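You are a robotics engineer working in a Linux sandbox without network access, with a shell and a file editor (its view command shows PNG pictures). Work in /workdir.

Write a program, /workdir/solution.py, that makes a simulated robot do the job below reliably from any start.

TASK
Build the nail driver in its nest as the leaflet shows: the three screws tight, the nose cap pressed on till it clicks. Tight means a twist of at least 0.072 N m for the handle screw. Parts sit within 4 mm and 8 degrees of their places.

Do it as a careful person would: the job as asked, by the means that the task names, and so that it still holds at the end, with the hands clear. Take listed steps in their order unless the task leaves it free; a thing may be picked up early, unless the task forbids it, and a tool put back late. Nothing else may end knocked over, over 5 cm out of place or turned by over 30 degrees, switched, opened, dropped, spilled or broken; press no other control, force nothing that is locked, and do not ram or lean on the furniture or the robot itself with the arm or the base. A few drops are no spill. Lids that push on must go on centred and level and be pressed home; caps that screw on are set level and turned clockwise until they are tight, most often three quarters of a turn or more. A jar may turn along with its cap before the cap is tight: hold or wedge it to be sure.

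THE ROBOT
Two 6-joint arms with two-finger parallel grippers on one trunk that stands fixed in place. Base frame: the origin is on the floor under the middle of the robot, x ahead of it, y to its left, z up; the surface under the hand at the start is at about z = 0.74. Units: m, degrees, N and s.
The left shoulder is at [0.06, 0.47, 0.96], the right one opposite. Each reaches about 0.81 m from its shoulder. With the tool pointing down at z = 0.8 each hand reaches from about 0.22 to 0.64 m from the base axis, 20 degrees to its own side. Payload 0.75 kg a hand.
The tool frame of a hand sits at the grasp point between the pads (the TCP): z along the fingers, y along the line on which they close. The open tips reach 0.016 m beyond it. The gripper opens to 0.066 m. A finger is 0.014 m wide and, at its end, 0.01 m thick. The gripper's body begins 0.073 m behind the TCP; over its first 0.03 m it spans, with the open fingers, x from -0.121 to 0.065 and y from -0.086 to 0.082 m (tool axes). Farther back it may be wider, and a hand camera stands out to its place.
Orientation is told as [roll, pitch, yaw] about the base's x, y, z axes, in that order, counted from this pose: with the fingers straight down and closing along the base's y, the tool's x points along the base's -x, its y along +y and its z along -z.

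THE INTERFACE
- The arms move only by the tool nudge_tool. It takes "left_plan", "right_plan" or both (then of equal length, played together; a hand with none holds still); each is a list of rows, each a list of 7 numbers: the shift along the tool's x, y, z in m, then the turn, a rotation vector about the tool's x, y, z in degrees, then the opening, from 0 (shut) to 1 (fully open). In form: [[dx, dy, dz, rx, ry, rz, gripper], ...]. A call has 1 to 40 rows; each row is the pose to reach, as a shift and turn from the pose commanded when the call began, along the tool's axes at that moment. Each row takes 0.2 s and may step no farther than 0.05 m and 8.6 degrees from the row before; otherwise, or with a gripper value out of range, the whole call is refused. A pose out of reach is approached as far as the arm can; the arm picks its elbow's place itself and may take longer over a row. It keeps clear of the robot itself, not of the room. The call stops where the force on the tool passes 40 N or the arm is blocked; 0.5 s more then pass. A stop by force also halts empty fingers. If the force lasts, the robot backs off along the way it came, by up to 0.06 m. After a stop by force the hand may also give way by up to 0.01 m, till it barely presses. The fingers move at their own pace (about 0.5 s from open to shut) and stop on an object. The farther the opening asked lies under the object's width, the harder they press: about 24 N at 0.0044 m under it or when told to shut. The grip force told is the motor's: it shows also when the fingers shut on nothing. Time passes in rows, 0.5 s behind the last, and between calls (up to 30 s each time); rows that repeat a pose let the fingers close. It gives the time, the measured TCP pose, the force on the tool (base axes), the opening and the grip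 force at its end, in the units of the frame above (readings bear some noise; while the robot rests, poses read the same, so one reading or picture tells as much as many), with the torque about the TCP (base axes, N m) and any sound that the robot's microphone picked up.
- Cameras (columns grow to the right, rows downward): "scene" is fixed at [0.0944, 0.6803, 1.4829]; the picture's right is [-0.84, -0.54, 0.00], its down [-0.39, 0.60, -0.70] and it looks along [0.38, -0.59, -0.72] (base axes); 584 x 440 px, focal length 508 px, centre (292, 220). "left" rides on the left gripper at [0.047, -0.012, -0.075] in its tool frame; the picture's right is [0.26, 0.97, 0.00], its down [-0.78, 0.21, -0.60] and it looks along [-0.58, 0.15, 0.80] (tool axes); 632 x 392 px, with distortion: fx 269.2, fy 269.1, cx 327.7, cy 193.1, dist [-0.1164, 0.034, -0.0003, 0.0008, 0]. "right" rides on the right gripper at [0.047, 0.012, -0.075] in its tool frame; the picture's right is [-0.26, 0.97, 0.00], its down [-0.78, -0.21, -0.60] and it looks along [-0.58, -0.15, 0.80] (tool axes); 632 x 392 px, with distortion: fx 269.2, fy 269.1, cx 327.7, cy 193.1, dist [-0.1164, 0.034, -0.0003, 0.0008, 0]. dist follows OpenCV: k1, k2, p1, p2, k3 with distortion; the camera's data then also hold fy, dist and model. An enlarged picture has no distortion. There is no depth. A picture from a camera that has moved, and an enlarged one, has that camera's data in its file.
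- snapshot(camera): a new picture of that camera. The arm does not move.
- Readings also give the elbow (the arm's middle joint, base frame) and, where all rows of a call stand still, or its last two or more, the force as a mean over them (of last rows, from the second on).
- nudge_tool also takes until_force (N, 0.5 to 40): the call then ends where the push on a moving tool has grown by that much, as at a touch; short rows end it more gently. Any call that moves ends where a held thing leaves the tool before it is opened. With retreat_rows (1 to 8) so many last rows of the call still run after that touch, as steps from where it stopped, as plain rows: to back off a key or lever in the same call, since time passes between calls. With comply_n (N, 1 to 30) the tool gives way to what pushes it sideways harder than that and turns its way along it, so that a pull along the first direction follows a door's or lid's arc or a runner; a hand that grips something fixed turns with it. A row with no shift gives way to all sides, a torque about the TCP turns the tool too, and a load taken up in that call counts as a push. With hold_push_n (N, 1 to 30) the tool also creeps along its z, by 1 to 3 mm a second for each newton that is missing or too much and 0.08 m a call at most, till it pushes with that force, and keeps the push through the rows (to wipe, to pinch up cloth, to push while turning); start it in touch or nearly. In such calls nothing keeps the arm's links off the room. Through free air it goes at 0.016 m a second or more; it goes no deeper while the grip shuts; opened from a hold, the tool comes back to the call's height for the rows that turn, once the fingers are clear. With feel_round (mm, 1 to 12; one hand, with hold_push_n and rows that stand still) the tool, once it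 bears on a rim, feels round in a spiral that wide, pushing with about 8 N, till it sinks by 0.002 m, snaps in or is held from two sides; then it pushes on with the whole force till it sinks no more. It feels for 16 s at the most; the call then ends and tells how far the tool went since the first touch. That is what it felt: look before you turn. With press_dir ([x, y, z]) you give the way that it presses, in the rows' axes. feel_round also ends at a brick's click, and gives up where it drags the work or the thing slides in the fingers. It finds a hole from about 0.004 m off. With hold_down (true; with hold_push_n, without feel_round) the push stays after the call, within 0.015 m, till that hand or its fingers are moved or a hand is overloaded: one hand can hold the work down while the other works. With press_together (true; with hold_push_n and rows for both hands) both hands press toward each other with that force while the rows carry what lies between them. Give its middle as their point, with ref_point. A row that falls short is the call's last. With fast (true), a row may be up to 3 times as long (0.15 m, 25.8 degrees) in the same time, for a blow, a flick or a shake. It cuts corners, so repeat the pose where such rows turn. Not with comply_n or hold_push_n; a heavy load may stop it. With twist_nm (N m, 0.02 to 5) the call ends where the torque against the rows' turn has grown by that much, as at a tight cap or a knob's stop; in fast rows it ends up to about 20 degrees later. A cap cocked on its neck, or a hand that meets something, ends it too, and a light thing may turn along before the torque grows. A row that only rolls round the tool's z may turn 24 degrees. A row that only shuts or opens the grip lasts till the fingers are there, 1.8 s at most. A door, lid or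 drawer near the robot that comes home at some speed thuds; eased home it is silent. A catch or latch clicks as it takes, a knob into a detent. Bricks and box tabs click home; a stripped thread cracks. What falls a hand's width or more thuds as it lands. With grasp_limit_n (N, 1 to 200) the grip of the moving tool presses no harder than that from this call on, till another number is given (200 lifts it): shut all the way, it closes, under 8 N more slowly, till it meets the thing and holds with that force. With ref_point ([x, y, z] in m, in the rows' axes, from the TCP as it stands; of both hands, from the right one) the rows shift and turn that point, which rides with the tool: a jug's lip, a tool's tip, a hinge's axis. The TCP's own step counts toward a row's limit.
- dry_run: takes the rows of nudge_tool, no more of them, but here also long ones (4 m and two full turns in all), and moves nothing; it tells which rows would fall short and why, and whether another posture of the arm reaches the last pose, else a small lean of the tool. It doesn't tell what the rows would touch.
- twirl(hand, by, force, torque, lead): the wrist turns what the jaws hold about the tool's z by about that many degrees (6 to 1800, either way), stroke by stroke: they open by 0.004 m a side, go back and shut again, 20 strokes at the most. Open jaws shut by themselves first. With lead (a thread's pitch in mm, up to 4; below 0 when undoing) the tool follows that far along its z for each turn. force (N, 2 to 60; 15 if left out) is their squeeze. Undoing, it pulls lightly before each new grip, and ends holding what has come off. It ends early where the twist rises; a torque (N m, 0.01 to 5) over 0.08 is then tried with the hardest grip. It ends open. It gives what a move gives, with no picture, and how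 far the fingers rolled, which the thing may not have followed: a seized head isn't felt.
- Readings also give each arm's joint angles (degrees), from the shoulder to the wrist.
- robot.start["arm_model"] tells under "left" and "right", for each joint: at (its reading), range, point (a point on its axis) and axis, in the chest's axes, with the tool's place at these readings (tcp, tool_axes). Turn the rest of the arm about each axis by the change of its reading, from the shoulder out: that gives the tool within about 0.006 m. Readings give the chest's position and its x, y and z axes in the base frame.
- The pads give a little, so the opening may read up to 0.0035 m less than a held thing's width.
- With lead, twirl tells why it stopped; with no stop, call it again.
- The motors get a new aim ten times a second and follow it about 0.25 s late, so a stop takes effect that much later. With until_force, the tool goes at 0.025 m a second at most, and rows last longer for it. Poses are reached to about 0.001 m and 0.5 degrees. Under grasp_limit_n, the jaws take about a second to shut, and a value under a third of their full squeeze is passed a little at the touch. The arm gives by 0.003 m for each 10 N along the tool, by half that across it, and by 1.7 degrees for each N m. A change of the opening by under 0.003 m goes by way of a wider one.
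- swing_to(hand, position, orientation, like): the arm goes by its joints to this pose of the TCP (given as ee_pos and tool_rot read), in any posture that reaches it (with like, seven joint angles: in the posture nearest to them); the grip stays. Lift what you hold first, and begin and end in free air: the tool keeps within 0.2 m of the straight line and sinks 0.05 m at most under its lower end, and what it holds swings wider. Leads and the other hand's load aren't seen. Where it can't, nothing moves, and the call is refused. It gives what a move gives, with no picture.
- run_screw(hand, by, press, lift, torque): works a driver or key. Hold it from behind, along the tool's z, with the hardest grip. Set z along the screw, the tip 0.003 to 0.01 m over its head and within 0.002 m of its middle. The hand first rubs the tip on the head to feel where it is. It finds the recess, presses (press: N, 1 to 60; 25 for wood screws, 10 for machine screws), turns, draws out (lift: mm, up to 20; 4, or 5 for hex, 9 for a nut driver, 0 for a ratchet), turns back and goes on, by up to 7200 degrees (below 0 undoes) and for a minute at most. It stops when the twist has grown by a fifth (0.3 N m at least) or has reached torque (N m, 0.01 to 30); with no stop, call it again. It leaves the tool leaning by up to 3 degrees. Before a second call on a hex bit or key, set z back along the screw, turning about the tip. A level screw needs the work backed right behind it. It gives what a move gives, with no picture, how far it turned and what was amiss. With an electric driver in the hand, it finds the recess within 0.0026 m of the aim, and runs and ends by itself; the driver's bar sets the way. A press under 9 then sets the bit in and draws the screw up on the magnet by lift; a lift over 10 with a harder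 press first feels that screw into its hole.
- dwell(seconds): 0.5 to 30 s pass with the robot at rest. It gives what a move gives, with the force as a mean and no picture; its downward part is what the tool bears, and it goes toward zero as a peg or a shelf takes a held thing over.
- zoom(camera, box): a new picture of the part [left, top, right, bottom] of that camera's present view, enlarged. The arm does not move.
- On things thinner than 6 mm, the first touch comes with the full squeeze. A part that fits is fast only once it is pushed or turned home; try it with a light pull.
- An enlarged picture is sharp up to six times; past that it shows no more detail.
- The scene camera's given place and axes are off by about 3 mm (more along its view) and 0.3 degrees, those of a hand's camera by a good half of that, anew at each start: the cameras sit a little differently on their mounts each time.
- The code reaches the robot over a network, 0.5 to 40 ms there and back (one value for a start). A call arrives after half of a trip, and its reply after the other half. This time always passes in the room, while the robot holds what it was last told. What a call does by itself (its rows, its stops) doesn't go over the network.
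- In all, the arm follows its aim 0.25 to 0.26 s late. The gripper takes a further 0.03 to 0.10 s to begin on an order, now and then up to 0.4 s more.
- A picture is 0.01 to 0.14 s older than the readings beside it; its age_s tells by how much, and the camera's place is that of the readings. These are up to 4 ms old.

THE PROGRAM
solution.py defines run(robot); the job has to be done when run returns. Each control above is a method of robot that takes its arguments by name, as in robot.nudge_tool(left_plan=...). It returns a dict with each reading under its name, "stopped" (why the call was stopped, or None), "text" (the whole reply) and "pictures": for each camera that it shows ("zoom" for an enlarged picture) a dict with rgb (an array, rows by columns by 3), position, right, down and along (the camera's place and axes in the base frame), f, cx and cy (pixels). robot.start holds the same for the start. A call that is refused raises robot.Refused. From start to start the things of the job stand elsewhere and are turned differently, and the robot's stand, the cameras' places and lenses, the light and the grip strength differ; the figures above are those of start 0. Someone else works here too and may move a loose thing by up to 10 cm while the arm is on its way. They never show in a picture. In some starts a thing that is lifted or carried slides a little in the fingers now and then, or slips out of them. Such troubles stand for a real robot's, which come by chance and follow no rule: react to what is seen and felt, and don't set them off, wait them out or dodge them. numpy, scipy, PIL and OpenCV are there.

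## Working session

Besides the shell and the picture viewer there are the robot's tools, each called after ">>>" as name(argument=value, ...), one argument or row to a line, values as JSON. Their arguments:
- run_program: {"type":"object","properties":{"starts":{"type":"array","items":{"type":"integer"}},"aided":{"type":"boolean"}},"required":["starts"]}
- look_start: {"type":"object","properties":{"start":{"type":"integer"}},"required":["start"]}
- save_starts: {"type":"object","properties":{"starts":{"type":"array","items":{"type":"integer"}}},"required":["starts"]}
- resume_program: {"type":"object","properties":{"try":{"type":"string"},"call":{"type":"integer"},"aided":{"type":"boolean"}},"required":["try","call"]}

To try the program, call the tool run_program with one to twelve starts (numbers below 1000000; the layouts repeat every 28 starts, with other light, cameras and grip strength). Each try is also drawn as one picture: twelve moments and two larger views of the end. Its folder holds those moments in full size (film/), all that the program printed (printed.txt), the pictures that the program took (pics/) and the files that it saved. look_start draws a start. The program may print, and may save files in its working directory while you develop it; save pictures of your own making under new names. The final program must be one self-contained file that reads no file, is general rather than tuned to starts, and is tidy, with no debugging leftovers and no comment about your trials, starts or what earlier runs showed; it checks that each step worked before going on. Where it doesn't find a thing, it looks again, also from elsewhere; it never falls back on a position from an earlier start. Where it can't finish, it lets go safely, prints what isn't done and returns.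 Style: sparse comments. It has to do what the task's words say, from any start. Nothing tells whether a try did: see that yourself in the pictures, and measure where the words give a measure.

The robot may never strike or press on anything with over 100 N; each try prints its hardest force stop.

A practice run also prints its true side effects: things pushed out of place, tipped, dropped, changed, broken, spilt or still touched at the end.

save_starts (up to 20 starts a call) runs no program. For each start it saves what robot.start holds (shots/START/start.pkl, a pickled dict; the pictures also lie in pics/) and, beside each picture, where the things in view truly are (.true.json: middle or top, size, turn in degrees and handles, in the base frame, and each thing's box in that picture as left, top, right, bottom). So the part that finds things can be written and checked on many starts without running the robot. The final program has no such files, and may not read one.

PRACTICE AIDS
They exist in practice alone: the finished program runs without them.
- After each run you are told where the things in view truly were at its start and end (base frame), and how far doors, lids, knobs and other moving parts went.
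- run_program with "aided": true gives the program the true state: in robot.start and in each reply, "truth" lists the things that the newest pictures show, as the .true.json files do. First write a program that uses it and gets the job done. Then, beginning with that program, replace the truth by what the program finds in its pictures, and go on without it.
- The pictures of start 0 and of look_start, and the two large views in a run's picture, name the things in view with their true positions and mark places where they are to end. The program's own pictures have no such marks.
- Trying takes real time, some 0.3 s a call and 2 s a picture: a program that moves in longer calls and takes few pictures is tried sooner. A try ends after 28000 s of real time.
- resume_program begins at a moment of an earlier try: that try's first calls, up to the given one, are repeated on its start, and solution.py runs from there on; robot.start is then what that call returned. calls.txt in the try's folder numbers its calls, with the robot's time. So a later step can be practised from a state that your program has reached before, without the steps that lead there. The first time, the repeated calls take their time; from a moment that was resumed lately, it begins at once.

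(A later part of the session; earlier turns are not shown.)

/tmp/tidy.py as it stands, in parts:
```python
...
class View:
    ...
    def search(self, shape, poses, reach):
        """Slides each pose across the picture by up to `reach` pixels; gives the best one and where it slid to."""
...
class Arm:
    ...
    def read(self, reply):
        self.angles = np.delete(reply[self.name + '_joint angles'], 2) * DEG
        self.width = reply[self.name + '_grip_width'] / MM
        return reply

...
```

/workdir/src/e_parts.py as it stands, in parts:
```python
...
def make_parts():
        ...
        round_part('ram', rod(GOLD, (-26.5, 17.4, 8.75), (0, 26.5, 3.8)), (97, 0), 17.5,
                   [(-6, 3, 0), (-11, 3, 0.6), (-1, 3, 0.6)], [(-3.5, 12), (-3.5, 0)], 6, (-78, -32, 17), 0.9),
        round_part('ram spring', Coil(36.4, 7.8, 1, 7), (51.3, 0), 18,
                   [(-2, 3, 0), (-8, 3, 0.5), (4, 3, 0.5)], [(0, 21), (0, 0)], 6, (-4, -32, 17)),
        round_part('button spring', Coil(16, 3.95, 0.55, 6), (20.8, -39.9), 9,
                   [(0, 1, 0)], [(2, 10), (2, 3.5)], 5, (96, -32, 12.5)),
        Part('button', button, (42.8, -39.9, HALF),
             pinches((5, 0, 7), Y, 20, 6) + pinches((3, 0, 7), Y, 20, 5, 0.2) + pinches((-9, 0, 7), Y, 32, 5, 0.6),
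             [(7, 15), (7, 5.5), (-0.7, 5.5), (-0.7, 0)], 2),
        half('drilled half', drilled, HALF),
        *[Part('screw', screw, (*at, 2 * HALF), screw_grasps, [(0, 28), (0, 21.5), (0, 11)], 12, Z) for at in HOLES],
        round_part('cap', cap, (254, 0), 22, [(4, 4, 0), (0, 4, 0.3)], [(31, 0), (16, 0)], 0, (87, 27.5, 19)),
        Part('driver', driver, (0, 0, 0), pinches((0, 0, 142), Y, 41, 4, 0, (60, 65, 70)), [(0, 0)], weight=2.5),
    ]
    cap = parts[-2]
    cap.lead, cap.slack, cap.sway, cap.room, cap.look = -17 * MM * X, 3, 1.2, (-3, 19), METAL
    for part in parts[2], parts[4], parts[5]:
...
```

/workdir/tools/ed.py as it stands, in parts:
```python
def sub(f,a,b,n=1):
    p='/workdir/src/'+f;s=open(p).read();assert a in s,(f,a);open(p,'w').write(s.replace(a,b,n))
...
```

```bash
cd /workdir; for s in 2996 3012 3001 3010 3011 3008 3014 3000; do echo == $s; awk '/TRUTH pegged half True/{p=1} p&&/EMPTY|check button spring|TRUTH button|KEPT|FULL|AGAIN|LOST|ABORT|Error| step /{print substr($0,1,175)}' runs/048_start$s/log.txt | sed -E 's/\[[-0-9. ]{28,}\]//g' | cut -c1-130; done
```

```text
== 2996
178 577s check button spring 0 [0.21]  [-0.  0.  0.] T[303, 111, -11] t90 y-8.0
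181 598s check button spring 0 [0.21 0.23]  [-0.  0.  0.] T[303, 111, -11] t90 y-8.0
185 630s check button spring 0 [0.23 0.2 ]  [-0.  0.  0.] T[303, 111, -11] t90 y-8.0
185 630s TRUTH button spring None [-0.  0.  0.] T[303, 111, -11] t90 y-8.0
185 630s EMPTY None
211 710s step 3 [ 0.46 -0.46  0.17] high -0.3 -0.0 [0.79 0.74]  T[4, 1, 3] t89 y172.0
216 717s check button spring 0 [0.75 0.73] [0.74] [ 3.11  0.37 -0.72] T[3, 1, -1] t90 y-180.0
217 720s TRUTH button spring True [ 3.11 -0.    0.  ] T[3, 1, -1] t90 y-180.0
241 792s step 3 [-0.36  0.53 -3.28] high 3.0 3.6 [0.8  0.58]  T[8, 1, 8] t5 y-90.0
244 802s step 5 [-0.83 -0.21 -3.23] high 3.0 3.4 [0.85 0.63]  T[8, 1, 8] t6 y-90.0
247 816s step 7 [-0.74 -0.29 -2.89] high 2.8 3.0 [0.82 0.58]  T[8, 2, 8] t5 y-90.0
250 830s step 0 [-0.89  0.41 -2.84] high 2.1 3.4 [0.8  0.56]  T[8, 1, 8] t5 y-90.0
253 844s step 3 [ 0.2   0.01 -2.89] high 1.5 4.3 [0.71 0.39]  T[-1, 1, 7] t3 y-90.0
264 884s step 3 [-0.2  -0.18 -2.3 ] high 1.6 3.1 [0.81 0.53]  T[7, 1, 7] t2 y-90.0
267 895s step 5 [-0.57 -0.66 -2.1 ] high 1.3 2.9 [0.74 0.45]  T[8, 1, 8] t5 y-90.0
270 905s step 7 [-0.16 -0.29 -1.46] high 0.9 2.1 [0.83 0.45]  T[8, 1, 8] t2 y-90.0
273 915s step 3 [-0.79 -0.75 -2.51] high 2.2 2.8 [0.73 0.46]  T[0, 1, 8] t5 y-90.0
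276 925s step 5 [-0.89 -0.62 -1.95] high 1.9 2.0 [0.79 0.35]  T[0, 1, 8] t4 y-90.0
279 936s step 3 [-2.03 -1.08 -6.27] high 5.9 6.7 [0.64 0.44]  T[1, 2, 7] t1 y-90.0
283 952s step 5 [ 0.17 -0.37 -3.5 ] high 2.4 4.6 [0.69 0.52]  T[0, 1, 3] t1 y-90.0
287 969s step 7 [-0.34 -0.3  -0.14] high -0.1 0.4 [0.69 0.43]  T[0, 1, 0] t0 y-90.0
294 984s TRUTH button True [0.11 0.   0.  ] T[0, 1, 0] t2 y-90.0
297 989s check button spring 0 [0.72] [0.72] [ 0.24  0.36 -0.05] T[0, 0, 0] t90 y-180.0
297 989s TRUTH button spring True [ 0.24 -0.    0.  ] T[0, 0, 0] t90 y-180.0
297 989s KEPT T[0, 0, 0] t90 y-180.0 T[0, 1, 0] t2 y-90.0
300 994s check button spring 0 [0.66] [0.66] [-0.25 -0.34  0.09] T[0, 0, 0] t90 y-180.0
300 994s TRUTH button spring True [-0.25  0.    0.  ] T[0, 0, 0] t90 y-180.0
300 994s FULL True
303 1004s check button spring 4 [0.71]  [0.69 0.92 8.22] T[0, 0, 0] t90 y-180.0
306 1021s check button spring 0 [0.64 0.62]  [ 1.68  0.3  -3.08] T[0, 0, 0] t90 y-180.0
306 1021s TRUTH button spring True [ 1.68 -0.    0.  ] T[0, 0, 0] t90 y-180.0
306 1021s FULL True
== 3012
156 504s check button spring 0 [0.19]  [0. 0. 0.] T[318, 151, -11] t90 y2.0
159 522s check button spring 0 [0.19 0.26]  [0. 0. 0.] T[318, 151, -11] t90 y2.0
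162 550s check button spring 0 [0.26 0.17]  [0. 0. 0.] T[318, 151, -11] t90 y2.0
162 550s TRUTH button spring None [0. 0. 0.] T[318, 151, -11] t90 y2.0
162 550s EMPTY None
192 639s step 3 [ 0.23 -0.17 -2.35] high 2.0 2.7 [0.77 0.81]  T[3, 0, 6] t99 y-177.0
195 653s step 5 [ 0.34 -0.54 -2.19] high 2.0 2.4 [0.75 0.75]  T[3, 1, 5] t101 y-175.0
200 684s check button spring 2 [0.72 0.59]  [ 7.32 -0.61 -1.63] T[12, -1, -1] t78 y153.0
204 701s check button spring 0 [0.56]  [ 9.06 -0.91 -0.44] T[12, -1, -1] t78 y153.0
207 727s check button spring 0 [0.56 0.63]  [ 8.86 -0.72 -1.85] T[12, -1, -1] t78 y153.0
207 727s TRUTH button spring False [ 8.86 -0.72 -1.85] T[12, -1, -1] t78 y153.0
207 942s LOST button spring Blocked the button spring is out of reach [([0.321, 0.132, 0.762], 78, 153.0)]
210 961s check button spring 2 [0.63]  [10.48 -0.87  0.08] T[12, -1, -1] t78 y153.0
213 972s check button spring 2 [0.63 0.53]  [10.35 -0.99 -1.26] T[12, -1, -1] t78 y153.0
213 972s TRUTH button spring False [10.35 -0.99 -1.26] T[12, -1, -1] t78 y153.0
213 1100s LOST button spring Blocked the button spring is out of reach [([0.321, 0.132, 0.762], 78, 153.0)]
216 1122s check button spring 3 [0.65]  [11.04 -1.28 -1.33] T[12, -1, -1] t78 y153.0
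219 1132s check button spring 2 [0.57 0.56]  [10.48 -0.6  -1.35] T[12, -1, -1] t78 y153.0
219 1132s TRUTH button spring False [10.48 -0.6  -1.35] T[12, -1, -1] t78 y153.0
219 1235s LOST button spring Blocked the button spring is out of reach [([0.321, 0.132, 0.762], 78, 153.0)]
222 1254s check button spring 0 [0.65]  [ 9.19 -0.25 -0.13] T[12, -1, -1] t78 y153.0
225 1265s check button spring 0 [0.65 0.51]  [ 8.89  0.72 -3.3 ] T[12, -1, -1] t78 y153.0
225 1265s TRUTH button spring False [ 8.89  0.72 -3.3 ] T[12, -1, -1] t78 y153.0
225 1389s LOST button spring Blocked the button spring is out of reach [([0.321, 0.132, 0.762], 78, 153.0)]
228 1407s check button spring 0 [0.59]  [11.67 -0.36 -0.12] T[12, -1, -1] t78 y153.0
231 1423s check button spring 0 [0.59 0.58]  [11.67 -0.36 -0.09] T[12, -1, -1] t78 y153.0
231 1423s TRUTH button spring False [11.67 -0.36 -0.09] T[12, -1, -1] t78 y153.0
243 1448s LOST button spring Lost the fingers missed the button spring [([0.321, 0.132, 0.762], 78, 153.0)]
246 1452s check button spring 2 [0.68] [0.54 0.34 0.68] [13.13  0.65  0.11] T[15, 1, -2] t79 y-174.0
249 1465s check button spring 2 [0.68 0.63]  [12.81  0.65  2.2 ] T[15, 1, -2] t79 y-174.0
249 1465s TRUTH button spring False [12.81  0.65  2.2 ] T[15, 1, -2] t79 y-174.0
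270 1512s step 3 [-1.    0.03  0.96] high -1.1 -0.8 [0.8  0.75]  T[7, 1, 4] t90 y180.0
275 1519s check button spring 0 [0.85 0.77] [0.81] [ 6.45 -0.04 -1.25] T[6, 0, -1] t90 y180.0
276 1522s TRUTH button spring True [6.45 0.   0.  ] T[6, 0, -1] t90 y180.0
295 1564s step 3 [-1.13  0.72 -1.84] high 1.1 2.6 [0.89 0.53]  T[7, -1, 7] t3 y-90.0
298 1571s step 3 [-2.33 -2.06 -1.92] high 1.3 2.6 [0.91 0.49]  T[0, 1, 8] t2 y-90.0
301 1577s step 5 [-2.14 -1.85 -3.36] high 2.0 4.7 [0.92 0.67]  T[0, 2, 8] t4 y-89.0
308 1591s step 3 [-2.13 -0.92 -2.84] high 2.5 3.3 [0.92 0.52]  T[8, 2, 8] t2 y-90.0
311 1598s step 5 [-2.25 -1.59 -1.85] high 1.4 2.2 [0.91 0.59]  T[8, 2, 7] t2 y-91.0
314 1605s step 7 [-2.08 -0.77 -2.45] high 1.9 3.0 [0.9  0.79]  T[8, 1, 8] t2 y-91.0
317 1612s step 0 [-2.17 -0.99 -1.72] high 1.4 2.1 [0.93 0.57]  T[8, 1, 7] t2 y-91.0
320 1618s step 3 [-3.64 -0.83 -2.74] high 2.6 2.9 [0.9  0.62]  T[2, 1, 8] t3 y-91.0
323 1623s step 5 [-3.2  -1.14 -2.19] high 2.1 2.3 [0.91 0.59]  T[1, 1, 8] t2 y-90.0
326 1630s step 7 [-2.49 -1.16 -2.19] high 1.8 2.5 [0.88 0.57]  T[0, 1, 8] t2 y-90.0
329 1636s step 0 [-1.82 -0.63 -2.01] high 1.8 2.2 [0.91 0.58]  T[0, 1, 8] t2 y-90.0
332 1641s step 3 [-2.58 -1.02 -6.87] high 6.8 7.0 [0.91 0.66]  T[1, 1, 7] t3 y-89.0
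337 1659s step 5 [-0.32 -0.78  0.2 ] high -0.3 -0.1 [0.89 0.54]  T[-2, 1, 0] t2 y-90.0
343 1674s TRUTH button True [-1.21  0.    0.  ] T[-2, 0, 0] t0 y-91.0
346 1677s check button spring 0 [0.72] [0.72] [ 6.82 -0.45  0.06] T[-1, 1, 0] t90 y180.0
346 1677s TRUTH button spring True [6.82 0.   0.  ] T[-1, 1, 0] t90 y180.0
346 1677s KEPT T[-1, 1, 0] t90 y180.0 T[-2, 0, 0] t0 y-91.0
349 1680s check button spring 0 [0.7] [0.7] [3.5  0.31 0.03] T[-1, 1, 0] t90 y180.0
349 1680s TRUTH button spring True [3.5 0.  0. ] T[-1, 1, 0] t90 y180.0
349 1680s FULL True
352 1684s check button spring 0 [0.81] [0.81] [ 2.96 -0.43  0.11] T[-1, 1, 0] t90 y180.0
352 1684s TRUTH button spring True [2.96 0.   0.  ] T[-1, 1, 0] t90 y180.0
352 1684s FULL True
== 3001
183 632s check button spring 0 [0.18]  [-0.  0.  0.] T[258, 152, -11] t90 y7.0
186 659s check button spring 0 [0.18 0.22]  [-0.  0.  0.] T[258, 152, -11] t90 y7.0
189 691s check button spring 0 [0.22 0.2 ]  [-0.  0.  0.] T[258, 152, -11] t90 y7.0
189 691s TRUTH button spring None [-0.  0.  0.] T[258, 152, -11] t90 y7.0
189 691s EMPTY None
217 761s step 3 [-0.24 -0.08 -0.01] high -0.0 0.1 [0.86 0.8 ]  T[4, 0, 6] t91 y4.0
222 775s check button spring 2 [0.83 0.75] [0.74 0.75 0.79] [ 3.21  0.33 -0.5 ] T[4, 1, 0] t90 y0.0
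223 778s TRUTH button spring True [3.21 0.   0.  ] T[4, 1, 0] t90 y0.0
250 848s step 3 [-0.88 -1.53 -2.27] high 2.2 2.3 [0.92 0.67]  T[6, 1, 8] t4 y-91.0
253 858s step 3 [-0.27 -0.52 -0.97] high 0.7 1.2 [0.89 0.78]  T[-2, 1, 6] t3 y-91.0
256 868s step 3 [-0.39 -0.46 -1.05] high 1.0 1.2 [0.89 0.65]  T[-1, 1, 1] t4 y-91.0
262 886s TRUTH button True [-0.84  0.    0.  ] T[-1, 0, 0] t0 y-91.0
265 892s check button spring 0 [0.75] [0.75] [ 4.05 -0.33  0.11] T[0, 1, -1] t90 y-1.0
265 892s TRUTH button spring True [ 4.05 -0.    0.  ] T[0, 1, -1] t90 y-1.0
265 892s KEPT T[0, 1, -1] t90 y-1.0 T[-1, 0, 0] t0 y-91.0
269 901s check button spring 0 [0.76] [0.76] [ 1.44 -0.44  0.08] T[0, 1, -1] t90 y-1.0
269 901s TRUTH button spring True [ 1.44 -0.    0.  ] T[0, 1, -1] t90 y-1.0
269 901s FULL True
272 906s check button spring 0 [0.72] [0.72] [1.18 0.43 0.04] T[0, 1, -1] t90 y-1.0
272 906s TRUTH button spring True [1.18 0.   0.  ] T[0, 1, -1] t90 y-1.0
272 906s FULL True
== 3010
206 589s check button spring 5 [0.28]  [0. 0. 6.] T[305, 151, -11] t90 y6.0
210 613s check button spring 0 [0.14 0.19]  [0. 0. 0.] T[305, 151, -11] t90 y6.0
213 641s check button spring 0 [0.19 0.25]  [0. 0. 0.] T[305, 151, -11] t90 y6.0
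213 641s TRUTH button spring None [0. 0. 0.] T[305, 151, -11] t90 y6.0
213 641s EMPTY None
242 716s step 3 [-0.61  0.64 -0.76] high 0.7 0.8 [0.8  0.66]  T[3, 0, 6] t90 y178.0
247 726s check button spring 0 [0.78 0.77] [0.77] [ 4.89  0.19 -0.67] T[3, 1, 0] t90 y-179.0
248 731s TRUTH button spring True [ 4.89 -0.    0.  ] T[3, 1, 0] t90 y-179.0
277 809s step 3 [ 0.14 -0.43  0.16] high -0.7 0.5 [0.91 0.5 ]  T[7, 1, 6] t7 y-91.0
280 822s step 3 [-1.68 -0.23 -0.51] high -0.8 1.7 [0.65 0.59]  T[-1, 0, 5] t6 y-91.0
283 836s step 3 [-1.73  0.32 -3.15] high 2.9 3.4 [0.62 0.5 ]  T[-1, 0, 2] t10 y-91.0
286 848s step 5 [-1.69 -0.05 -1.38] high 1.2 1.6 [0.64 0.49]  T[-1, 0, 0] t10 y-91.0
292 863s TRUTH button True [-2.01  0.    0.  ] T[-2, 0, 0] t0 y-91.0
295 867s check button spring 0 [0.68] [0.68] [ 1.13 -0.44  0.12] T[0, 1, -1] t90 y179.0
295 867s TRUTH button spring True [ 1.13 -0.    0.  ] T[0, 1, -1] t90 y179.0
295 867s KEPT T[0, 1, -1] t90 y179.0 T[-2, 0, 0] t0 y-91.0
298 872s check button spring 0 [0.7] [0.7] [ 1.08 -0.51  0.17] T[0, 1, -1] t90 y179.0
298 872s TRUTH button spring True [1.08 0.   0.  ] T[0, 1, -1] t90 y179.0
298 872s FULL True
301 877s check button spring 0 [0.76] [0.76] [ 1.68 -0.52 -0.01] T[0, 1, -1] t90 y179.0
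301 877s TRUTH button spring True [1.68 0.   0.  ] T[0, 1, -1] t90 y179.0
301 877s FULL True
== 3011
140 521s check button spring 0 [0.17]  [0. 0. 0.] T[282, 73, -11] t90 y-22.0
143 549s check button spring 0 [0.17 0.24]  [0. 0. 0.] T[282, 73, -11] t90 y-22.0
147 580s check button spring 0 [0.24 0.2 ]  [0. 0. 0.] T[282, 73, -11] t90 y-22.0
147 580s TRUTH button spring None [0. 0. 0.] T[282, 73, -11] t90 y-22.0
147 580s EMPTY None
207 722s step 3 [-0.38 -0.89  4.4 ] high -4.5 -4.4 [0.85 0.76]  T[5, 1, 2] t89 y-2.0
212 737s check button spring 2 [0.76 0.66] [0.68 0.69 0.71] [ 4.45 -0.13 -0.76] T[5, 1, -1] t90 y5.0
213 740s TRUTH button spring True [4.45 0.   0.  ] T[5, 1, -1] t90 y5.0
240 815s step 3 [-1.15 -1.36 -0.35] high 0.3 0.4 [0.69 0.4 ]  T[6, 2, 7] t1 y-91.0
243 829s step 3 [-0.9   0.43 -1.73] high 1.7 1.8 [0.67 0.45]  T[-2, 0, 9] t1 y-92.0
246 843s step 3 [-1.82 -0.58 -5.94] high 5.4 6.5 [0.69 0.44]  T[-1, 1, 7] t1 y-91.0
250 860s step 5 [-0.43 -0.17 -0.53] high 0.4 0.6 [0.65 0.42]  T[-1, 1, 1] t2 y-91.0
262 899s TRUTH button False [ 0.19  0.24 -1.76] T[0, 1, 0] t18 y-90.0
283 947s step 3 [-0.08  0.16 -1.27] high 1.0 1.7 [0.69 0.57]  T[7, 0, 7] t3 y-90.0
286 955s step 3 [-1.01 -0.99 -1.34] high 1.0 1.8 [0.7  0.58]  T[0, 1, 7] t2 y-89.0
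289 966s step 3 [-2.07 -1.   -6.39] high 4.2 8.6 [0.67 0.55]  T[1, 2, 6] t10 y-89.0
294 989s step 5 [ 0.17 -0.48 -0.09] high -0.5 0.7 [0.73 0.51]  T[-1, 1, 0] t0 y-89.0
300 1004s TRUTH button True [-0.47  0.    0.  ] T[-1, 1, 0] t1 y-89.0
303 1014s check button spring 1 [0.63]  [-0.12  0.5  -0.06] T[0, 0, 0] t90 y0.0
303 1014s TRUTH button spring True [-0.12  0.    0.  ] T[0, 0, 0] t90 y0.0
303 1014s KEPT T[0, 0, 0] t90 y0.0 T[-1, 1, 0] t1 y-89.0
306 1020s check button spring 0 [0.72] [0.72] [-0.57  0.47  0.21] T[0, 0, 0] t90 y0.0
306 1020s TRUTH button spring True [-0.57  0.    0.  ] T[0, 0, 0] t90 y0.0
306 1020s FULL True
309 1025s check button spring 0 [0.67] [0.67] [-0.02  0.31  0.09] T[0, 0, 0] t90 y0.0
309 1025s TRUTH button spring True [-0.02  0.    0.  ] T[0, 0, 0] t90 y0.0
309 1025s FULL True
== 3008
156 495s check button spring 0 [0.18]  [0. 0. 0.] T[284, 119, -11] t90 y1.0
159 522s check button spring 0 [0.18 0.21]  [0. 0. 0.] T[284, 119, -11] t90 y1.0
162 550s check button spring 0 [0.21 0.23]  [0. 0. 0.] T[284, 119, -11] t90 y1.0
162 550s TRUTH button spring None [0. 0. 0.] T[284, 119, -11] t90 y1.0
162 550s EMPTY None
207 676s step 3 [-1.49  0.09  2.75] high -2.9 -2.6 [0.78 0.9 ]  T[6, 0, 1] t91 y-176.0
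212 688s check button spring 0 [0.83 0.73] [0.78] [ 4.92 -0.13 -0.67] T[6, 0, -1] t90 y180.0
213 691s TRUTH button spring True [4.92 0.   0.  ] T[6, 0, -1] t90 y180.0
233 745s step 3 [ 1.26  0.18 -0.87] high 0.7 1.1 [0.81 0.57]  T[5, 1, 7] t3 y-90.0
236 758s step 3 [0.56 0.04 0.04] high -0.3 0.3 [0.68 0.56]  T[-2, 1, 6] t2 y-90.0
239 772s step 3 [-0.12 -0.15 -0.7 ] high 0.6 0.8 [0.7  0.52]  T[-1, 1, 1] t1 y-90.0
245 792s TRUTH button True [-0.54  0.    0.  ] T[-1, 1, 0] t0 y-90.0
248 800s check button spring 0 [0.76] [0.76] [2.62 0.3  0.23] T[0, 0, -1] t90 y180.0
248 800s TRUTH button spring True [2.62 0.   0.  ] T[0, 0, -1] t90 y180.0
248 800s KEPT T[0, 0, -1] t90 y180.0 T[-1, 1, 0] t0 y-90.0
251 805s check button spring 0 [0.7] [0.7] [1.24 0.44 0.06] T[0, 0, -1] t90 y180.0
251 805s TRUTH button spring True [1.24 0.   0.  ] T[0, 0, -1] t90 y180.0
251 805s FULL True
254 812s check button spring 0 [0.67] [0.67] [ 1.46 -0.27  0.2 ] T[0, 0, -1] t90 y180.0
254 812s TRUTH button spring True [1.46 0.   0.  ] T[0, 0, -1] t90 y180.0
254 812s FULL True
== 3014
130 425s check button spring 0 [0.23]  [ 0. -0.  0.] T[312, 140, -11] t90 y-3.0
134 441s check button spring 0 [0.23 0.26]  [ 0. -0.  0.] T[312, 140, -11] t90 y-3.0
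137 459s check button spring 0 [0.26 0.22]  [ 0. -0.  0.] T[312, 140, -11] t90 y-3.0
137 459s TRUTH button spring None [ 0. -0.  0.] T[312, 140, -11] t90 y-3.0
137 459s EMPTY None
171 556s step 3 [ 1.98 -1.08 -2.1 ] high 2.0 2.2 [0.84 0.85]  T[1, 1, 8] t88 y177.0
176 566s check button spring 0 [0.9  0.74] [0.82] [ 1.56 -0.3  -1.63] T[1, 0, -1] t90 y180.0
177 570s TRUTH button spring True [ 1.56 -0.    0.  ] T[1, 0, -1] t90 y180.0
202 629s step 3 [1.48 0.26 0.78] high -0.9 -0.6 [0.85 0.66]  T[5, 0, 11] t4 y-91.0
205 636s step 3 [ 0.36  0.01 -0.99] high 0.9 1.0 [0.84 0.66]  T[-2, 0, 12] t4 y-92.0
208 652s step 3 [-0.12 -0.74 -0.29] high 0.1 0.5 [0.79 0.56]  T[0, 1, 1] t4 y-91.0
214 673s TRUTH button True [-1.72 -0.    0.  ] T[-1, 1, 0] t0 y-92.0
217 678s check button spring 0 [0.68] [0.68] [ 1.6  -0.37  0.05] T[1, 1, -1] t90 y178.0
217 678s TRUTH button spring True [ 1.6 -0.   0. ] T[1, 1, -1] t90 y178.0
217 678s KEPT T[1, 1, -1] t90 y178.0 T[-1, 1, 0] t0 y-92.0
220 685s check button spring 0 [0.7] [0.7] [ 0.31 -0.64  0.1 ] T[1, 1, -1] t90 y178.0
220 685s TRUTH button spring True [ 0.31 -0.    0.  ] T[1, 1, -1] t90 y178.0
220 685s FULL True
223 691s check button spring 0 [0.67] [0.67] [-1.14  0.69  0.11] T[1, 1, -1] t90 y178.0
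223 691s TRUTH button spring True [-1.14 -0.    0.  ] T[1, 1, -1] t90 y178.0
223 691s FULL True
== 3000
167 499s check button spring 0 [0.2]  [0. 0. 0.] T[305, 130, -11] t90 y-5.0
170 517s check button spring 0 [0.2  0.28]  [0. 0. 0.] T[305, 130, -11] t90 y-5.0
173 543s check button spring 0 [0.28 0.28]  [0. 0. 0.] T[305, 130, -11] t90 y-5.0
173 543s TRUTH button spring None [0. 0. 0.] T[305, 130, -11] t90 y-5.0
173 543s EMPTY None
206 629s step 3 [-0.84  0.83  3.53] high -4.4 -2.7 [0.71 0.74]  T[4, -1, 2] t87 y170.0
211 642s check button spring 0 [0.7  0.83] [0.77] [ 4.15  0.32 -1.68] T[3, 0, 0] t89 y-180.0
212 647s TRUTH button spring True [4.15 0.   0.  ] T[3, 0, 0] t89 y-180.0
232 704s step 3 [ 1.26  0.96 -0.42] high 0.2 0.6 [0.82 0.59]  T[5, -1, 12] t1 y-90.0
235 717s step 3 [0.84 0.98 0.55] high -0.7 -0.4 [0.7  0.56]  T[-2, -1, 11] t2 y-90.0
238 731s step 3 [-5.3   0.85 -7.19] high 6.7 7.7 [0.74 0.57]  T[4, -1, 8] t4 y-90.0
252 786s step 3 [0.32 0.34 0.62] high -1.0 -0.3 [0.79 0.6 ]  T[6, 0, 11] t1 y-90.0
255 799s step 3 [-0.9  -0.86 -0.29] high 0.2 0.4 [0.68 0.55]  T[0, 1, 12] t2 y-90.0
258 814s step 3 [-3.73 -0.68 -7.  ] high 5.4 8.7 [0.7  0.43]  T[1, 1, 8] t9 y-90.0
275 882s step 3 [-0.8  -0.29 -0.2 ] high 0.1 0.3 [0.64 0.63]  T[6, 1, 11] t2 y-90.0
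278 894s step 3 [-0.98  0.39 -1.63] high 0.8 2.4 [0.69 0.51]  T[0, 0, 13] t2 y-90.0
281 908s step 3 [-4.23 -0.85 -6.72] high 6.4 6.9 [0.73 0.47]  T[2, 1, 7] t2 y-91.0
285 924s step 5 [ 0.91  0.22 -0.33] high 0.1 0.6 [0.71 0.44]  T[-2, 0, 1] t2 y-90.0
291 939s TRUTH button True [-0.38  0.    0.  ] T[0, 1, 0] t10 y-90.0
294 949s check button spring 0 [0.54]  [ 3.45 -0.38 -0.06] T[1, 0, 3] t0 y137.0
294 949s TRUTH button spring True [3.45 0.   0.  ] T[1, 0, 3] t0 y137.0
294 949s KEPT T[1, 0, 3] t0 y137.0 T[0, 1, 0] t10 y-90.0
297 960s check button spring 2 [0.54]  [ 6.03 -0.5   0.01] T[1, 0, 3] t0 y137.0
297 960s TRUTH button spring True [6.03 0.   0.  ] T[1, 0, 3] t0 y137.0
297 960s FULL True
300 967s check button spring 0 [0.52]  [ 3.41 -0.35 -0.13] T[1, 0, 3] t0 y137.0
300 967s TRUTH button spring True [3.41 0.   0.  ] T[1, 0, 3] t0 y137.0
300 967s FULL True
```

```bash
cd /workdir; for s in 2998 3026 3028; do echo == $s; awk '/TRUTH pegged half True/{p=1} p&&/EMPTY|check button spring|TRUTH|KEPT|FULL|AGAIN|LOST|ABORT|Error|Failed|FIND|inspect|ASIDE|PLAN|pick w/{print substr($0,1,175)}' runs/048_start$s/log.txt | sed -E 's/\[[-0-9. ]{34,}\]//g' | cut -c1-140; done
```

```text
== 2998
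149 445s TRUTH pegged half True [0.41 0.11 0.  ] T[-1, 4, 0] t0 y-90.0
152 455s check button spring 0 [0.23]  [0. 0. 0.] T[306, 73, -11] t90 y-17.0
155 470s check button spring 0 [0.23 0.28]  [0. 0. 0.] T[306, 73, -11] t90 y-17.0
158 489s check button spring 0 [0.28 0.2 ]  [0. 0. 0.] T[306, 73, -11] t90 y-17.0
158 489s TRUTH button spring None [0. 0. 0.] T[306, 73, -11] t90 y-17.0
158 489s EMPTY None
158 491s PLAN button spring ('right', 0.6, 6, 2.0, array([ 0.,  0., -1.]), array([ 0.,  0., -1.]))
173 521s pick width 7.9
195 585s check button spring 0 [0.72 0.74] [0.73] [ 2.94 -0.43 -0.4 ] T[4, 0, -1] t90 y180.0
196 589s TRUTH button spring True [2.94 0.   0.  ] T[4, 0, -1] t90 y180.0
196 589s PLAN button ('left', 0.19, 6, 0.0, array([ 0.17,  0.  , -0.98]), array([ 0.17,  0.  , -0.98]))
205 602s pick width 18.8
319 988s TRUTH button True [-3.45  0.    0.  ] T[-2, 1, 3] t18 y-90.0
322 997s check button spring 2 [0.28]  [8. 0. 0.] T[34, 6, -9] t176 y45.0
325 1012s check button spring 0 [0.27 0.31]  [2.94 0.   0.  ] T[34, 6, -9] t176 y45.0
328 1031s check button spring 2 [0.29 0.3 ]  [8. 0. 0.] T[34, 6, -9] t176 y45.0
328 1031s TRUTH button spring None [2.94 0.   0.  ] T[34, 6, -9] t176 y45.0
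328 1031s AGAIN [([0.378, -0.04, 0.754], 176, 45.0)]
328 1035s ASIDE button 0 ('left', array([-48.64, -50.57,   1.  ]))
333 1047s pick width 18.5
344 1067s TRUTH [([0.363, 0.064, 0.77], 10, -4.0)]
344 1067s FIND button [358.33  61.96 747.  ]
350 1081s inspect button [358.33  61.96 755.  ] 3 0.76 (array([352.67,  62.31, 747.  ]), array([0., 0., 1.]))
353 1089s check button spring 0 [0.22]  [2.94 0.   0.  ] T[34, 6, -9] t180 y45.0
356 1100s check button spring 1 [0.2  0.21]  [0. 0. 0.] T[34, 6, -9] t180 y45.0
359 1115s check button spring 1 [0.21 0.22]  [0. 0. 0.] T[34, 6, -9] t180 y45.0
359 1115s TRUTH button spring None [2.94 0.   0.  ] T[34, 6, -9] t180 y45.0
359 1115s FIND button spring [369.   -10.75 763.  ]
366 1141s inspect button spring [369.   -10.75 755.  ] 4 0.30 (array([358.06, -21.63, 771.  ]), array([-1.,  0.,  0.]))
382 1178s inspect button spring [424.   20.  749.6] 5 0.27 (array([442.29,  27.38, 753.1 ]), array([-1.,  0.,  0.]))
388 1203s inspect button spring [438.   -4.  749.6] 4 0.22 (array([443.17,   7.59, 753.1 ]), array([-1.,  0.,  0.]))
395 1228s inspect button spring [ 408.  -146.   753.1] 5 0.24 (array([ 401.23, -140.46,  753.1 ]), array([-1.,  0.,  0.]))
402 1257s inspect button spring [ 428.  -172.   753.1] 5 0.29 (array([ 429.11, -185.11,  753.1 ]), array([-1.,  0.,  0.]))
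409 1285s inspect button spring [310.   12.  749.6] 6 0.22 (array([311.59,   1.14, 771.  ]), array([-1.,  0.,  0.]))
417 1317s inspect button spring [356.  78. 748.] 6 0.35 (array([344.44,  75.02, 762.  ]), array([-1.,  0.,  0.]))
468 1406s inspect button spring [436.   -4.  749.6] 2 0.33 (array([442.15, -18.15, 748.  ]), array([-1.,  0.,  0.]))
476 1437s inspect button spring [422.   20.  753.1] 4 0.25 (array([438.68,  27.89, 753.1 ]), array([-1.,  0.,  0.]))
482 1471s inspect button spring [ 408.  -144.   749.6] 8 0.45 (array([ 397.97, -140.01,  753.1 ]), array([-1.,  0.,  0.]))
489 1497s inspect button spring [538. 156. 748.] 4 0.30 (array([543.32, 152.98, 748.  ]), array([-1.,  0.,  0.]))
496 1521s inspect button spring [ 522.  -476.   744.5] 4 0.17 (array([ 513.63, -483.03,  744.5 ]), array([0., 0., 1.]))
503 1545s inspect button spring [ 564. -164.  756.] 4 0.24 (array([ 576.6, -154.9,  752.5]), array([0., 0., 1.]))
551 1612s inspect button spring [420.   22.  753.1] 3 0.27 (array([407.4 ,  28.79, 753.1 ]), array([-1.,  0.,  0.]))
557 1631s inspect button spring [436.   -4.  749.6] 3 0.31 (array([438.26, -12.65, 753.1 ]), array([-1.,  0.,  0.]))
563 1658s inspect button spring [ 408.  -144.   749.6] 8 0.36 (array([ 403.47, -135.76,  753.1 ]), array([-1.,  0.,  0.]))
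570 1685s inspect button spring [ 522.  -476.   744.5] 4 0.10 (array([ 516.96, -481.96,  744.5 ]), array([0., 0., 1.]))
576 1706s inspect button spring [308.  -34.  749.6] 5 0.23 (array([315.71, -26.78, 771.  ]), array([-1.,  0.,  0.]))
576 1706s ABORT
== 3026
169 507s TRUTH pegged half True [0.36 0.18 0.  ] T[-2, 4, 0] t0 y-90.0
172 521s check button spring 0 [0.2]  [0. 0. 0.] T[306, 73, -11] t90 y-17.0
175 537s check button spring 0 [0.2 0.2]  [0. 0. 0.] T[306, 73, -11] t90 y-17.0
178 558s check button spring 0 [0.2  0.14]  [0. 0. 0.] T[306, 73, -11] t90 y-17.0
178 558s TRUTH button spring None [0. 0. 0.] T[306, 73, -11] t90 y-17.0
178 558s EMPTY None
178 560s PLAN button spring ('right', 0.6, 6, 2.0, array([ 0.,  0., -1.]), array([ 0.,  0., -1.]))
190 585s pick width 8.0
220 676s check button spring 0 [0.83 0.68] [0.75] [ 6.92 -0.64 -0.32] T[7, 0, 0] t90 y-4.0
221 679s TRUTH button spring True [6.92 0.   0.  ] T[7, 0, 0] t90 y-4.0
221 679s PLAN button ('left', 0.21, 6, 0.0, array([ 0.17,  0.  , -0.98]), array([ 0.17,  0.  , -0.98]))
227 689s pick width 19.0
318 990s TRUTH button True [-0.85  0.    0.  ] T[-1, 1, 0] t0 y-89.0
321 999s check button spring 8 [0.77]  [2.47 0.81 6.71] T[-1, 0, 2] t110 y6.0
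324 1009s check button spring 8 [0.74 0.76]  [1.06 0.28 1.22] T[-1, 0, 2] t110 y6.0
324 1009s TRUTH button spring False [1.06 0.28 1.22] T[-1, 0, 2] t110 y6.0
324 1009s AGAIN [([0.371, -0.005, 0.765], 110, 6.0)]
324 1012s ASIDE button 0 ('right', array([-46.77, -95.22,   1.  ]))
331 1027s pick width 18.5
340 1048s TRUTH [([0.316, 0.059, 0.761], 6, -152.0)]
340 1048s FIND button [314.74  60.92 747.  ]
348 1069s inspect button [314.74  60.92 755.  ] 3 0.77 (array([315.33,  60.05, 747.  ]), array([0., 0., 1.]))
351 1075s check button spring 1 [0.66] [0.65 0.66] [-0.7  -0.35  0.15] T[-1, 1, 2] t109 y5.0
351 1075s TRUTH button spring True [-0.7  0.   0. ] T[-1, 1, 2] t109 y5.0
351 1075s PLAN button ('right', 0.16, 6, 0.0, array([ 0.17,  0.  , -0.98]), array([ 0.17,  0.  , -0.98]))
364 1095s pick width 18.8
394 1174s TRUTH button True [0.54 0.   0.  ] T[-1, 0, 0] t7 y-90.0
397 1178s check button spring 1 [0.66] [0.65 0.66] [ 0.51  0.42 -0.08] T[-1, 1, -1] t90 y-3.0
397 1178s TRUTH button spring True [0.51 0.   0.  ] T[-1, 1, -1] t90 y-3.0
397 1178s KEPT T[-1, 1, -1] t90 y-3.0 T[-1, 0, 0] t7 y-90.0
400 1182s check button spring 0 [0.77] [0.77] [-0.89  0.38  0.07] T[-1, 1, -1] t90 y-3.0
400 1182s TRUTH button spring True [-0.89  0.    0.  ] T[-1, 1, -1] t90 y-3.0
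400 1182s FULL True
403 1186s check button spring 0 [0.77] [0.77] [-1.54  0.46  0.03] T[-1, 1, -1] t90 y-3.0
403 1186s TRUTH button spring True [-1.54  0.    0.  ] T[-1, 1, -1] t90 y-3.0
403 1186s FULL True
== 3028
165 481s TRUTH pegged half True [-0.04  0.41  0.  ] T[-3, -2, 0] t0 y-90.0
168 495s check button spring 0 [0.18]  [-0. -0.  0.] T[305, 130, -11] t90 y-5.0
171 516s check button spring 0 [0.18 0.18]  [-0. -0.  0.] T[305, 130, -11] t90 y-5.0
174 534s check button spring 0 [0.18 0.24]  [-0. -0.  0.] T[305, 130, -11] t90 y-5.0
174 534s TRUTH button spring None [-0. -0.  0.] T[305, 130, -11] t90 y-5.0
174 534s EMPTY None
174 534s PLAN button ('left', 0.0, 6, 0.0, array([ 0.,  0., -1.]), array([ 0.,  0., -1.]))
181 546s pick width 18.3
212 646s TRUTH button True [0.32 0.   0.  ] T[0, 0, 0] t2 y-90.0
215 656s check button spring 2 [0.3]  [ 8. -0.  0.] T[305, 130, -11] t90 y-5.0
218 681s check button spring 2 [0.3  0.27]  [ 8. -0.  0.] T[305, 130, -11] t90 y-5.0
221 700s check button spring 2 [0.27 0.4 ]  [ 8. -0.  0.] T[305, 130, -11] t90 y-5.0
221 700s TRUTH button spring None [-0. -0.  0.] T[305, 130, -11] t90 y-5.0
221 700s AGAIN [([0.502, -0.261, 0.752], 90, -5.0)]
221 706s ASIDE button 0 ('left', array([-44.21, -63.36,   1.  ]))
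230 725s pick width 18.3
243 747s TRUTH [([0.351, 0.111, 0.769], 3, 94.0)]
243 747s FIND button [351.9  107.12 747.  ]
249 773s inspect button [351.9  107.12 755.  ] 3 0.76 (array([351.  , 107.59, 747.  ]), array([0., 0., 1.]))
252 787s check button spring 0 [0.25]  [-0. -0.  0.] T[304, 130, -11] t90 y-5.0
255 807s check button spring 0 [0.25 0.27]  [-0. -0.  0.] T[304, 130, -11] t90 y-5.0
258 830s check button spring 0 [0.27 0.17]  [-0. -0.  0.] T[304, 130, -11] t90 y-5.0
258 830s TRUTH button spring None [-0. -0.  0.] T[304, 130, -11] t90 y-5.0
258 830s FIND button spring [375.06  41.55 763.  ]
264 862s inspect button spring [375.06  41.55 755.  ] 5 0.26 (array([388.5 ,  26.14, 771.  ]), array([-1.,  0.,  0.]))
281 905s inspect button spring [426.   70.  753.1] 3 0.27 (array([419.94,  77.94, 753.1 ]), array([-1.,  0.,  0.]))
289 938s inspect button spring [444.   46.  749.6] 3 0.32 (array([448.14,  38.21, 753.1 ]), array([-1.,  0.,  0.]))
295 971s inspect button spring [368. 110. 748.] 5 0.33 (array([363.49, 107.14, 748.  ]), array([-1.,  0.,  0.]))
302 1005s inspect button spring [ 434.  -122.   753.1] 6 0.30 (array([ 425.08, -133.08,  767.  ]), array([-1.,  0.,  0.]))
308 1029s inspect button spring [390.  -12.  753.1] 2 0.25 (array([389.75, -15.91, 753.1 ]), array([-1.,  0.,  0.]))
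314 1044s inspect button spring [388.  -42.  753.1] 2 0.28 (array([390.58, -44.29, 753.1 ]), array([-1.,  0.,  0.]))
363 1130s inspect button spring [442.   44.  749.6] 5 0.27 (array([439.95,  37.35, 749.6 ]), array([0., 0., 1.]))
370 1156s inspect button spring [412.  -94.  749.6] 4 0.29 (array([427.08, -81.09, 771.  ]), array([-1.,  0.,  0.]))
377 1182s inspect button spring [426.   70.  753.1] 4 0.23 (array([417.83,  73.13, 753.1 ]), array([-1.,  0.,  0.]))
383 1206s inspect button spring [368.  112.  744.5] 6 0.41 (array([363.82, 102.76, 762.  ]), array([-1.,  0.,  0.]))
391 1233s inspect button spring [ 526.  -438.   744.5] 4 0.12 (array([ 520.02, -443.76,  744.5 ]), array([0., 0., 1.]))
397 1265s inspect button spring [388.  -10.  749.6] 6 0.31 (array([401.2 ,  -8.78, 771.  ]), array([-1.,  0.,  0.]))
445 1343s inspect button spring [414.  -94.  749.6] 6 0.39 (array([427.85, -87.35, 771.  ]), array([-1.,  0.,  0.]))
452 1369s inspect button spring [428.   70.  753.1] 2 0.26 (array([419.39,  75.32, 749.6 ]), array([0., 0., 1.]))
458 1393s inspect button spring [442.   44.  749.6] 3 0.31 (array([447.73,  38.62, 753.1 ]), array([-1.,  0.,  0.]))
465 1424s inspect button spring [368.  114.  744.5] 6 0.42 (array([364.3 , 100.08, 762.  ]), array([-1.,  0.,  0.]))
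474 1455s inspect button spring [ 530.  -426.   744.5] 4 0.10 (array([ 522.21, -440.78,  748.  ]), array([-1.,  0.,  0.]))
480 1479s inspect button spring [314.   16.  749.6] 5 0.25 (array([331.48,  25.27, 771.  ]), array([-1.,  0.,  0.]))
    raise Failed('the %s was not found' % part.name)
<run_path>.Failed: the button spring was not found
```

```bash
cd /workdir; python - <<'EOF'
exec(open('/workdir/tools/ed.py').read())
sub('e_parts.py',"(7, 5.5), (-0.7, 5.5)","(7, 6), (-0.7, 6)")
EOF
python tools/tidy.py solution.py; python tools/lint.py solution.py; python tools/lint2.py solution.py; cp solution.py runs/solution_049.py; diff runs/solution_047.py solution.py
(OMP_NUM_THREADS=1 timeout 80 python tools/mock.py solution.py runs/043_start229/state_looked.pkl &) ; OMP_NUM_THREADS=1 timeout 80 python tools/mock.py solution.py runs/043_start245/state_looked.pkl 3 0.15
```

```text
undefined set()
self attrs set()
unused {'_', 'run'}
long []
834c834
<              [(7, 15), (7, 9), (-0.7, 9), (-0.7, 0)], 2),
---
>              [(7, 15), (7, 6), (-0.7, 6), (-0.7, 0)], 2),
848c848,849
<     parts[2].rests += [(turn(Y, 90), [0])]
---
>     for part in parts[2], parts[5]:
>         part.rests += [(turn(Y, 90), [0])]
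1988a1990
>             part.fitted = False
2033a2036
>         due = part.fitted or all(p.fitted for p in self.parts[:min(self.parts.index(part), 8)])
2035c2038
<         if part is not self.driver and all(p.fitted for p in self.parts[:min(self.parts.index(part), 8)]):
---
>         if due and part is not self.driver:
2160a2164,2175
>     def keep_spring(self, spring, button):
>         """Makes sure that the button has not thrown its spring out, and else fits both again."""
>         for _ in range(3):
>             if self.confirm(spring, self.active):
>                 return
>             self.persist(button, lambda: not button.fitted or self.put_aside(button, self.halves[0].pose @ button.home))
>             self.relocate(spring)
>             for part in spring, button:
>                 self.persist(part, lambda: part.fitted or self.fit(part))
>         if not self.confirm(spring, self.active):
>             raise Failed('the button spring does not stay in its groove')
> 
2179a2195,2196
>             elif part.name == 'button':
>                 self.keep_spring(self.parts[5], part)
The nail driver is built.
calls 483 31s {}
```

```bash
cd /workdir; (OMP_NUM_THREADS=1 timeout 150 python tools/mock.py solution.py runs/043_start229/state_looked.pkl 5 0.15 2>&1 | sed 's/^/229: /' &) ; OMP_NUM_THREADS=1 timeout 150 python tools/mock.py solution.py runs/043_start245/state_looked.pkl 3 0.15 2>&1 | sed 's/^/245: /'
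```

```text
229: The nail driver is built.
229: calls 496 26s {}
245: The nail driver is built.
245: calls 693 119s {}
```

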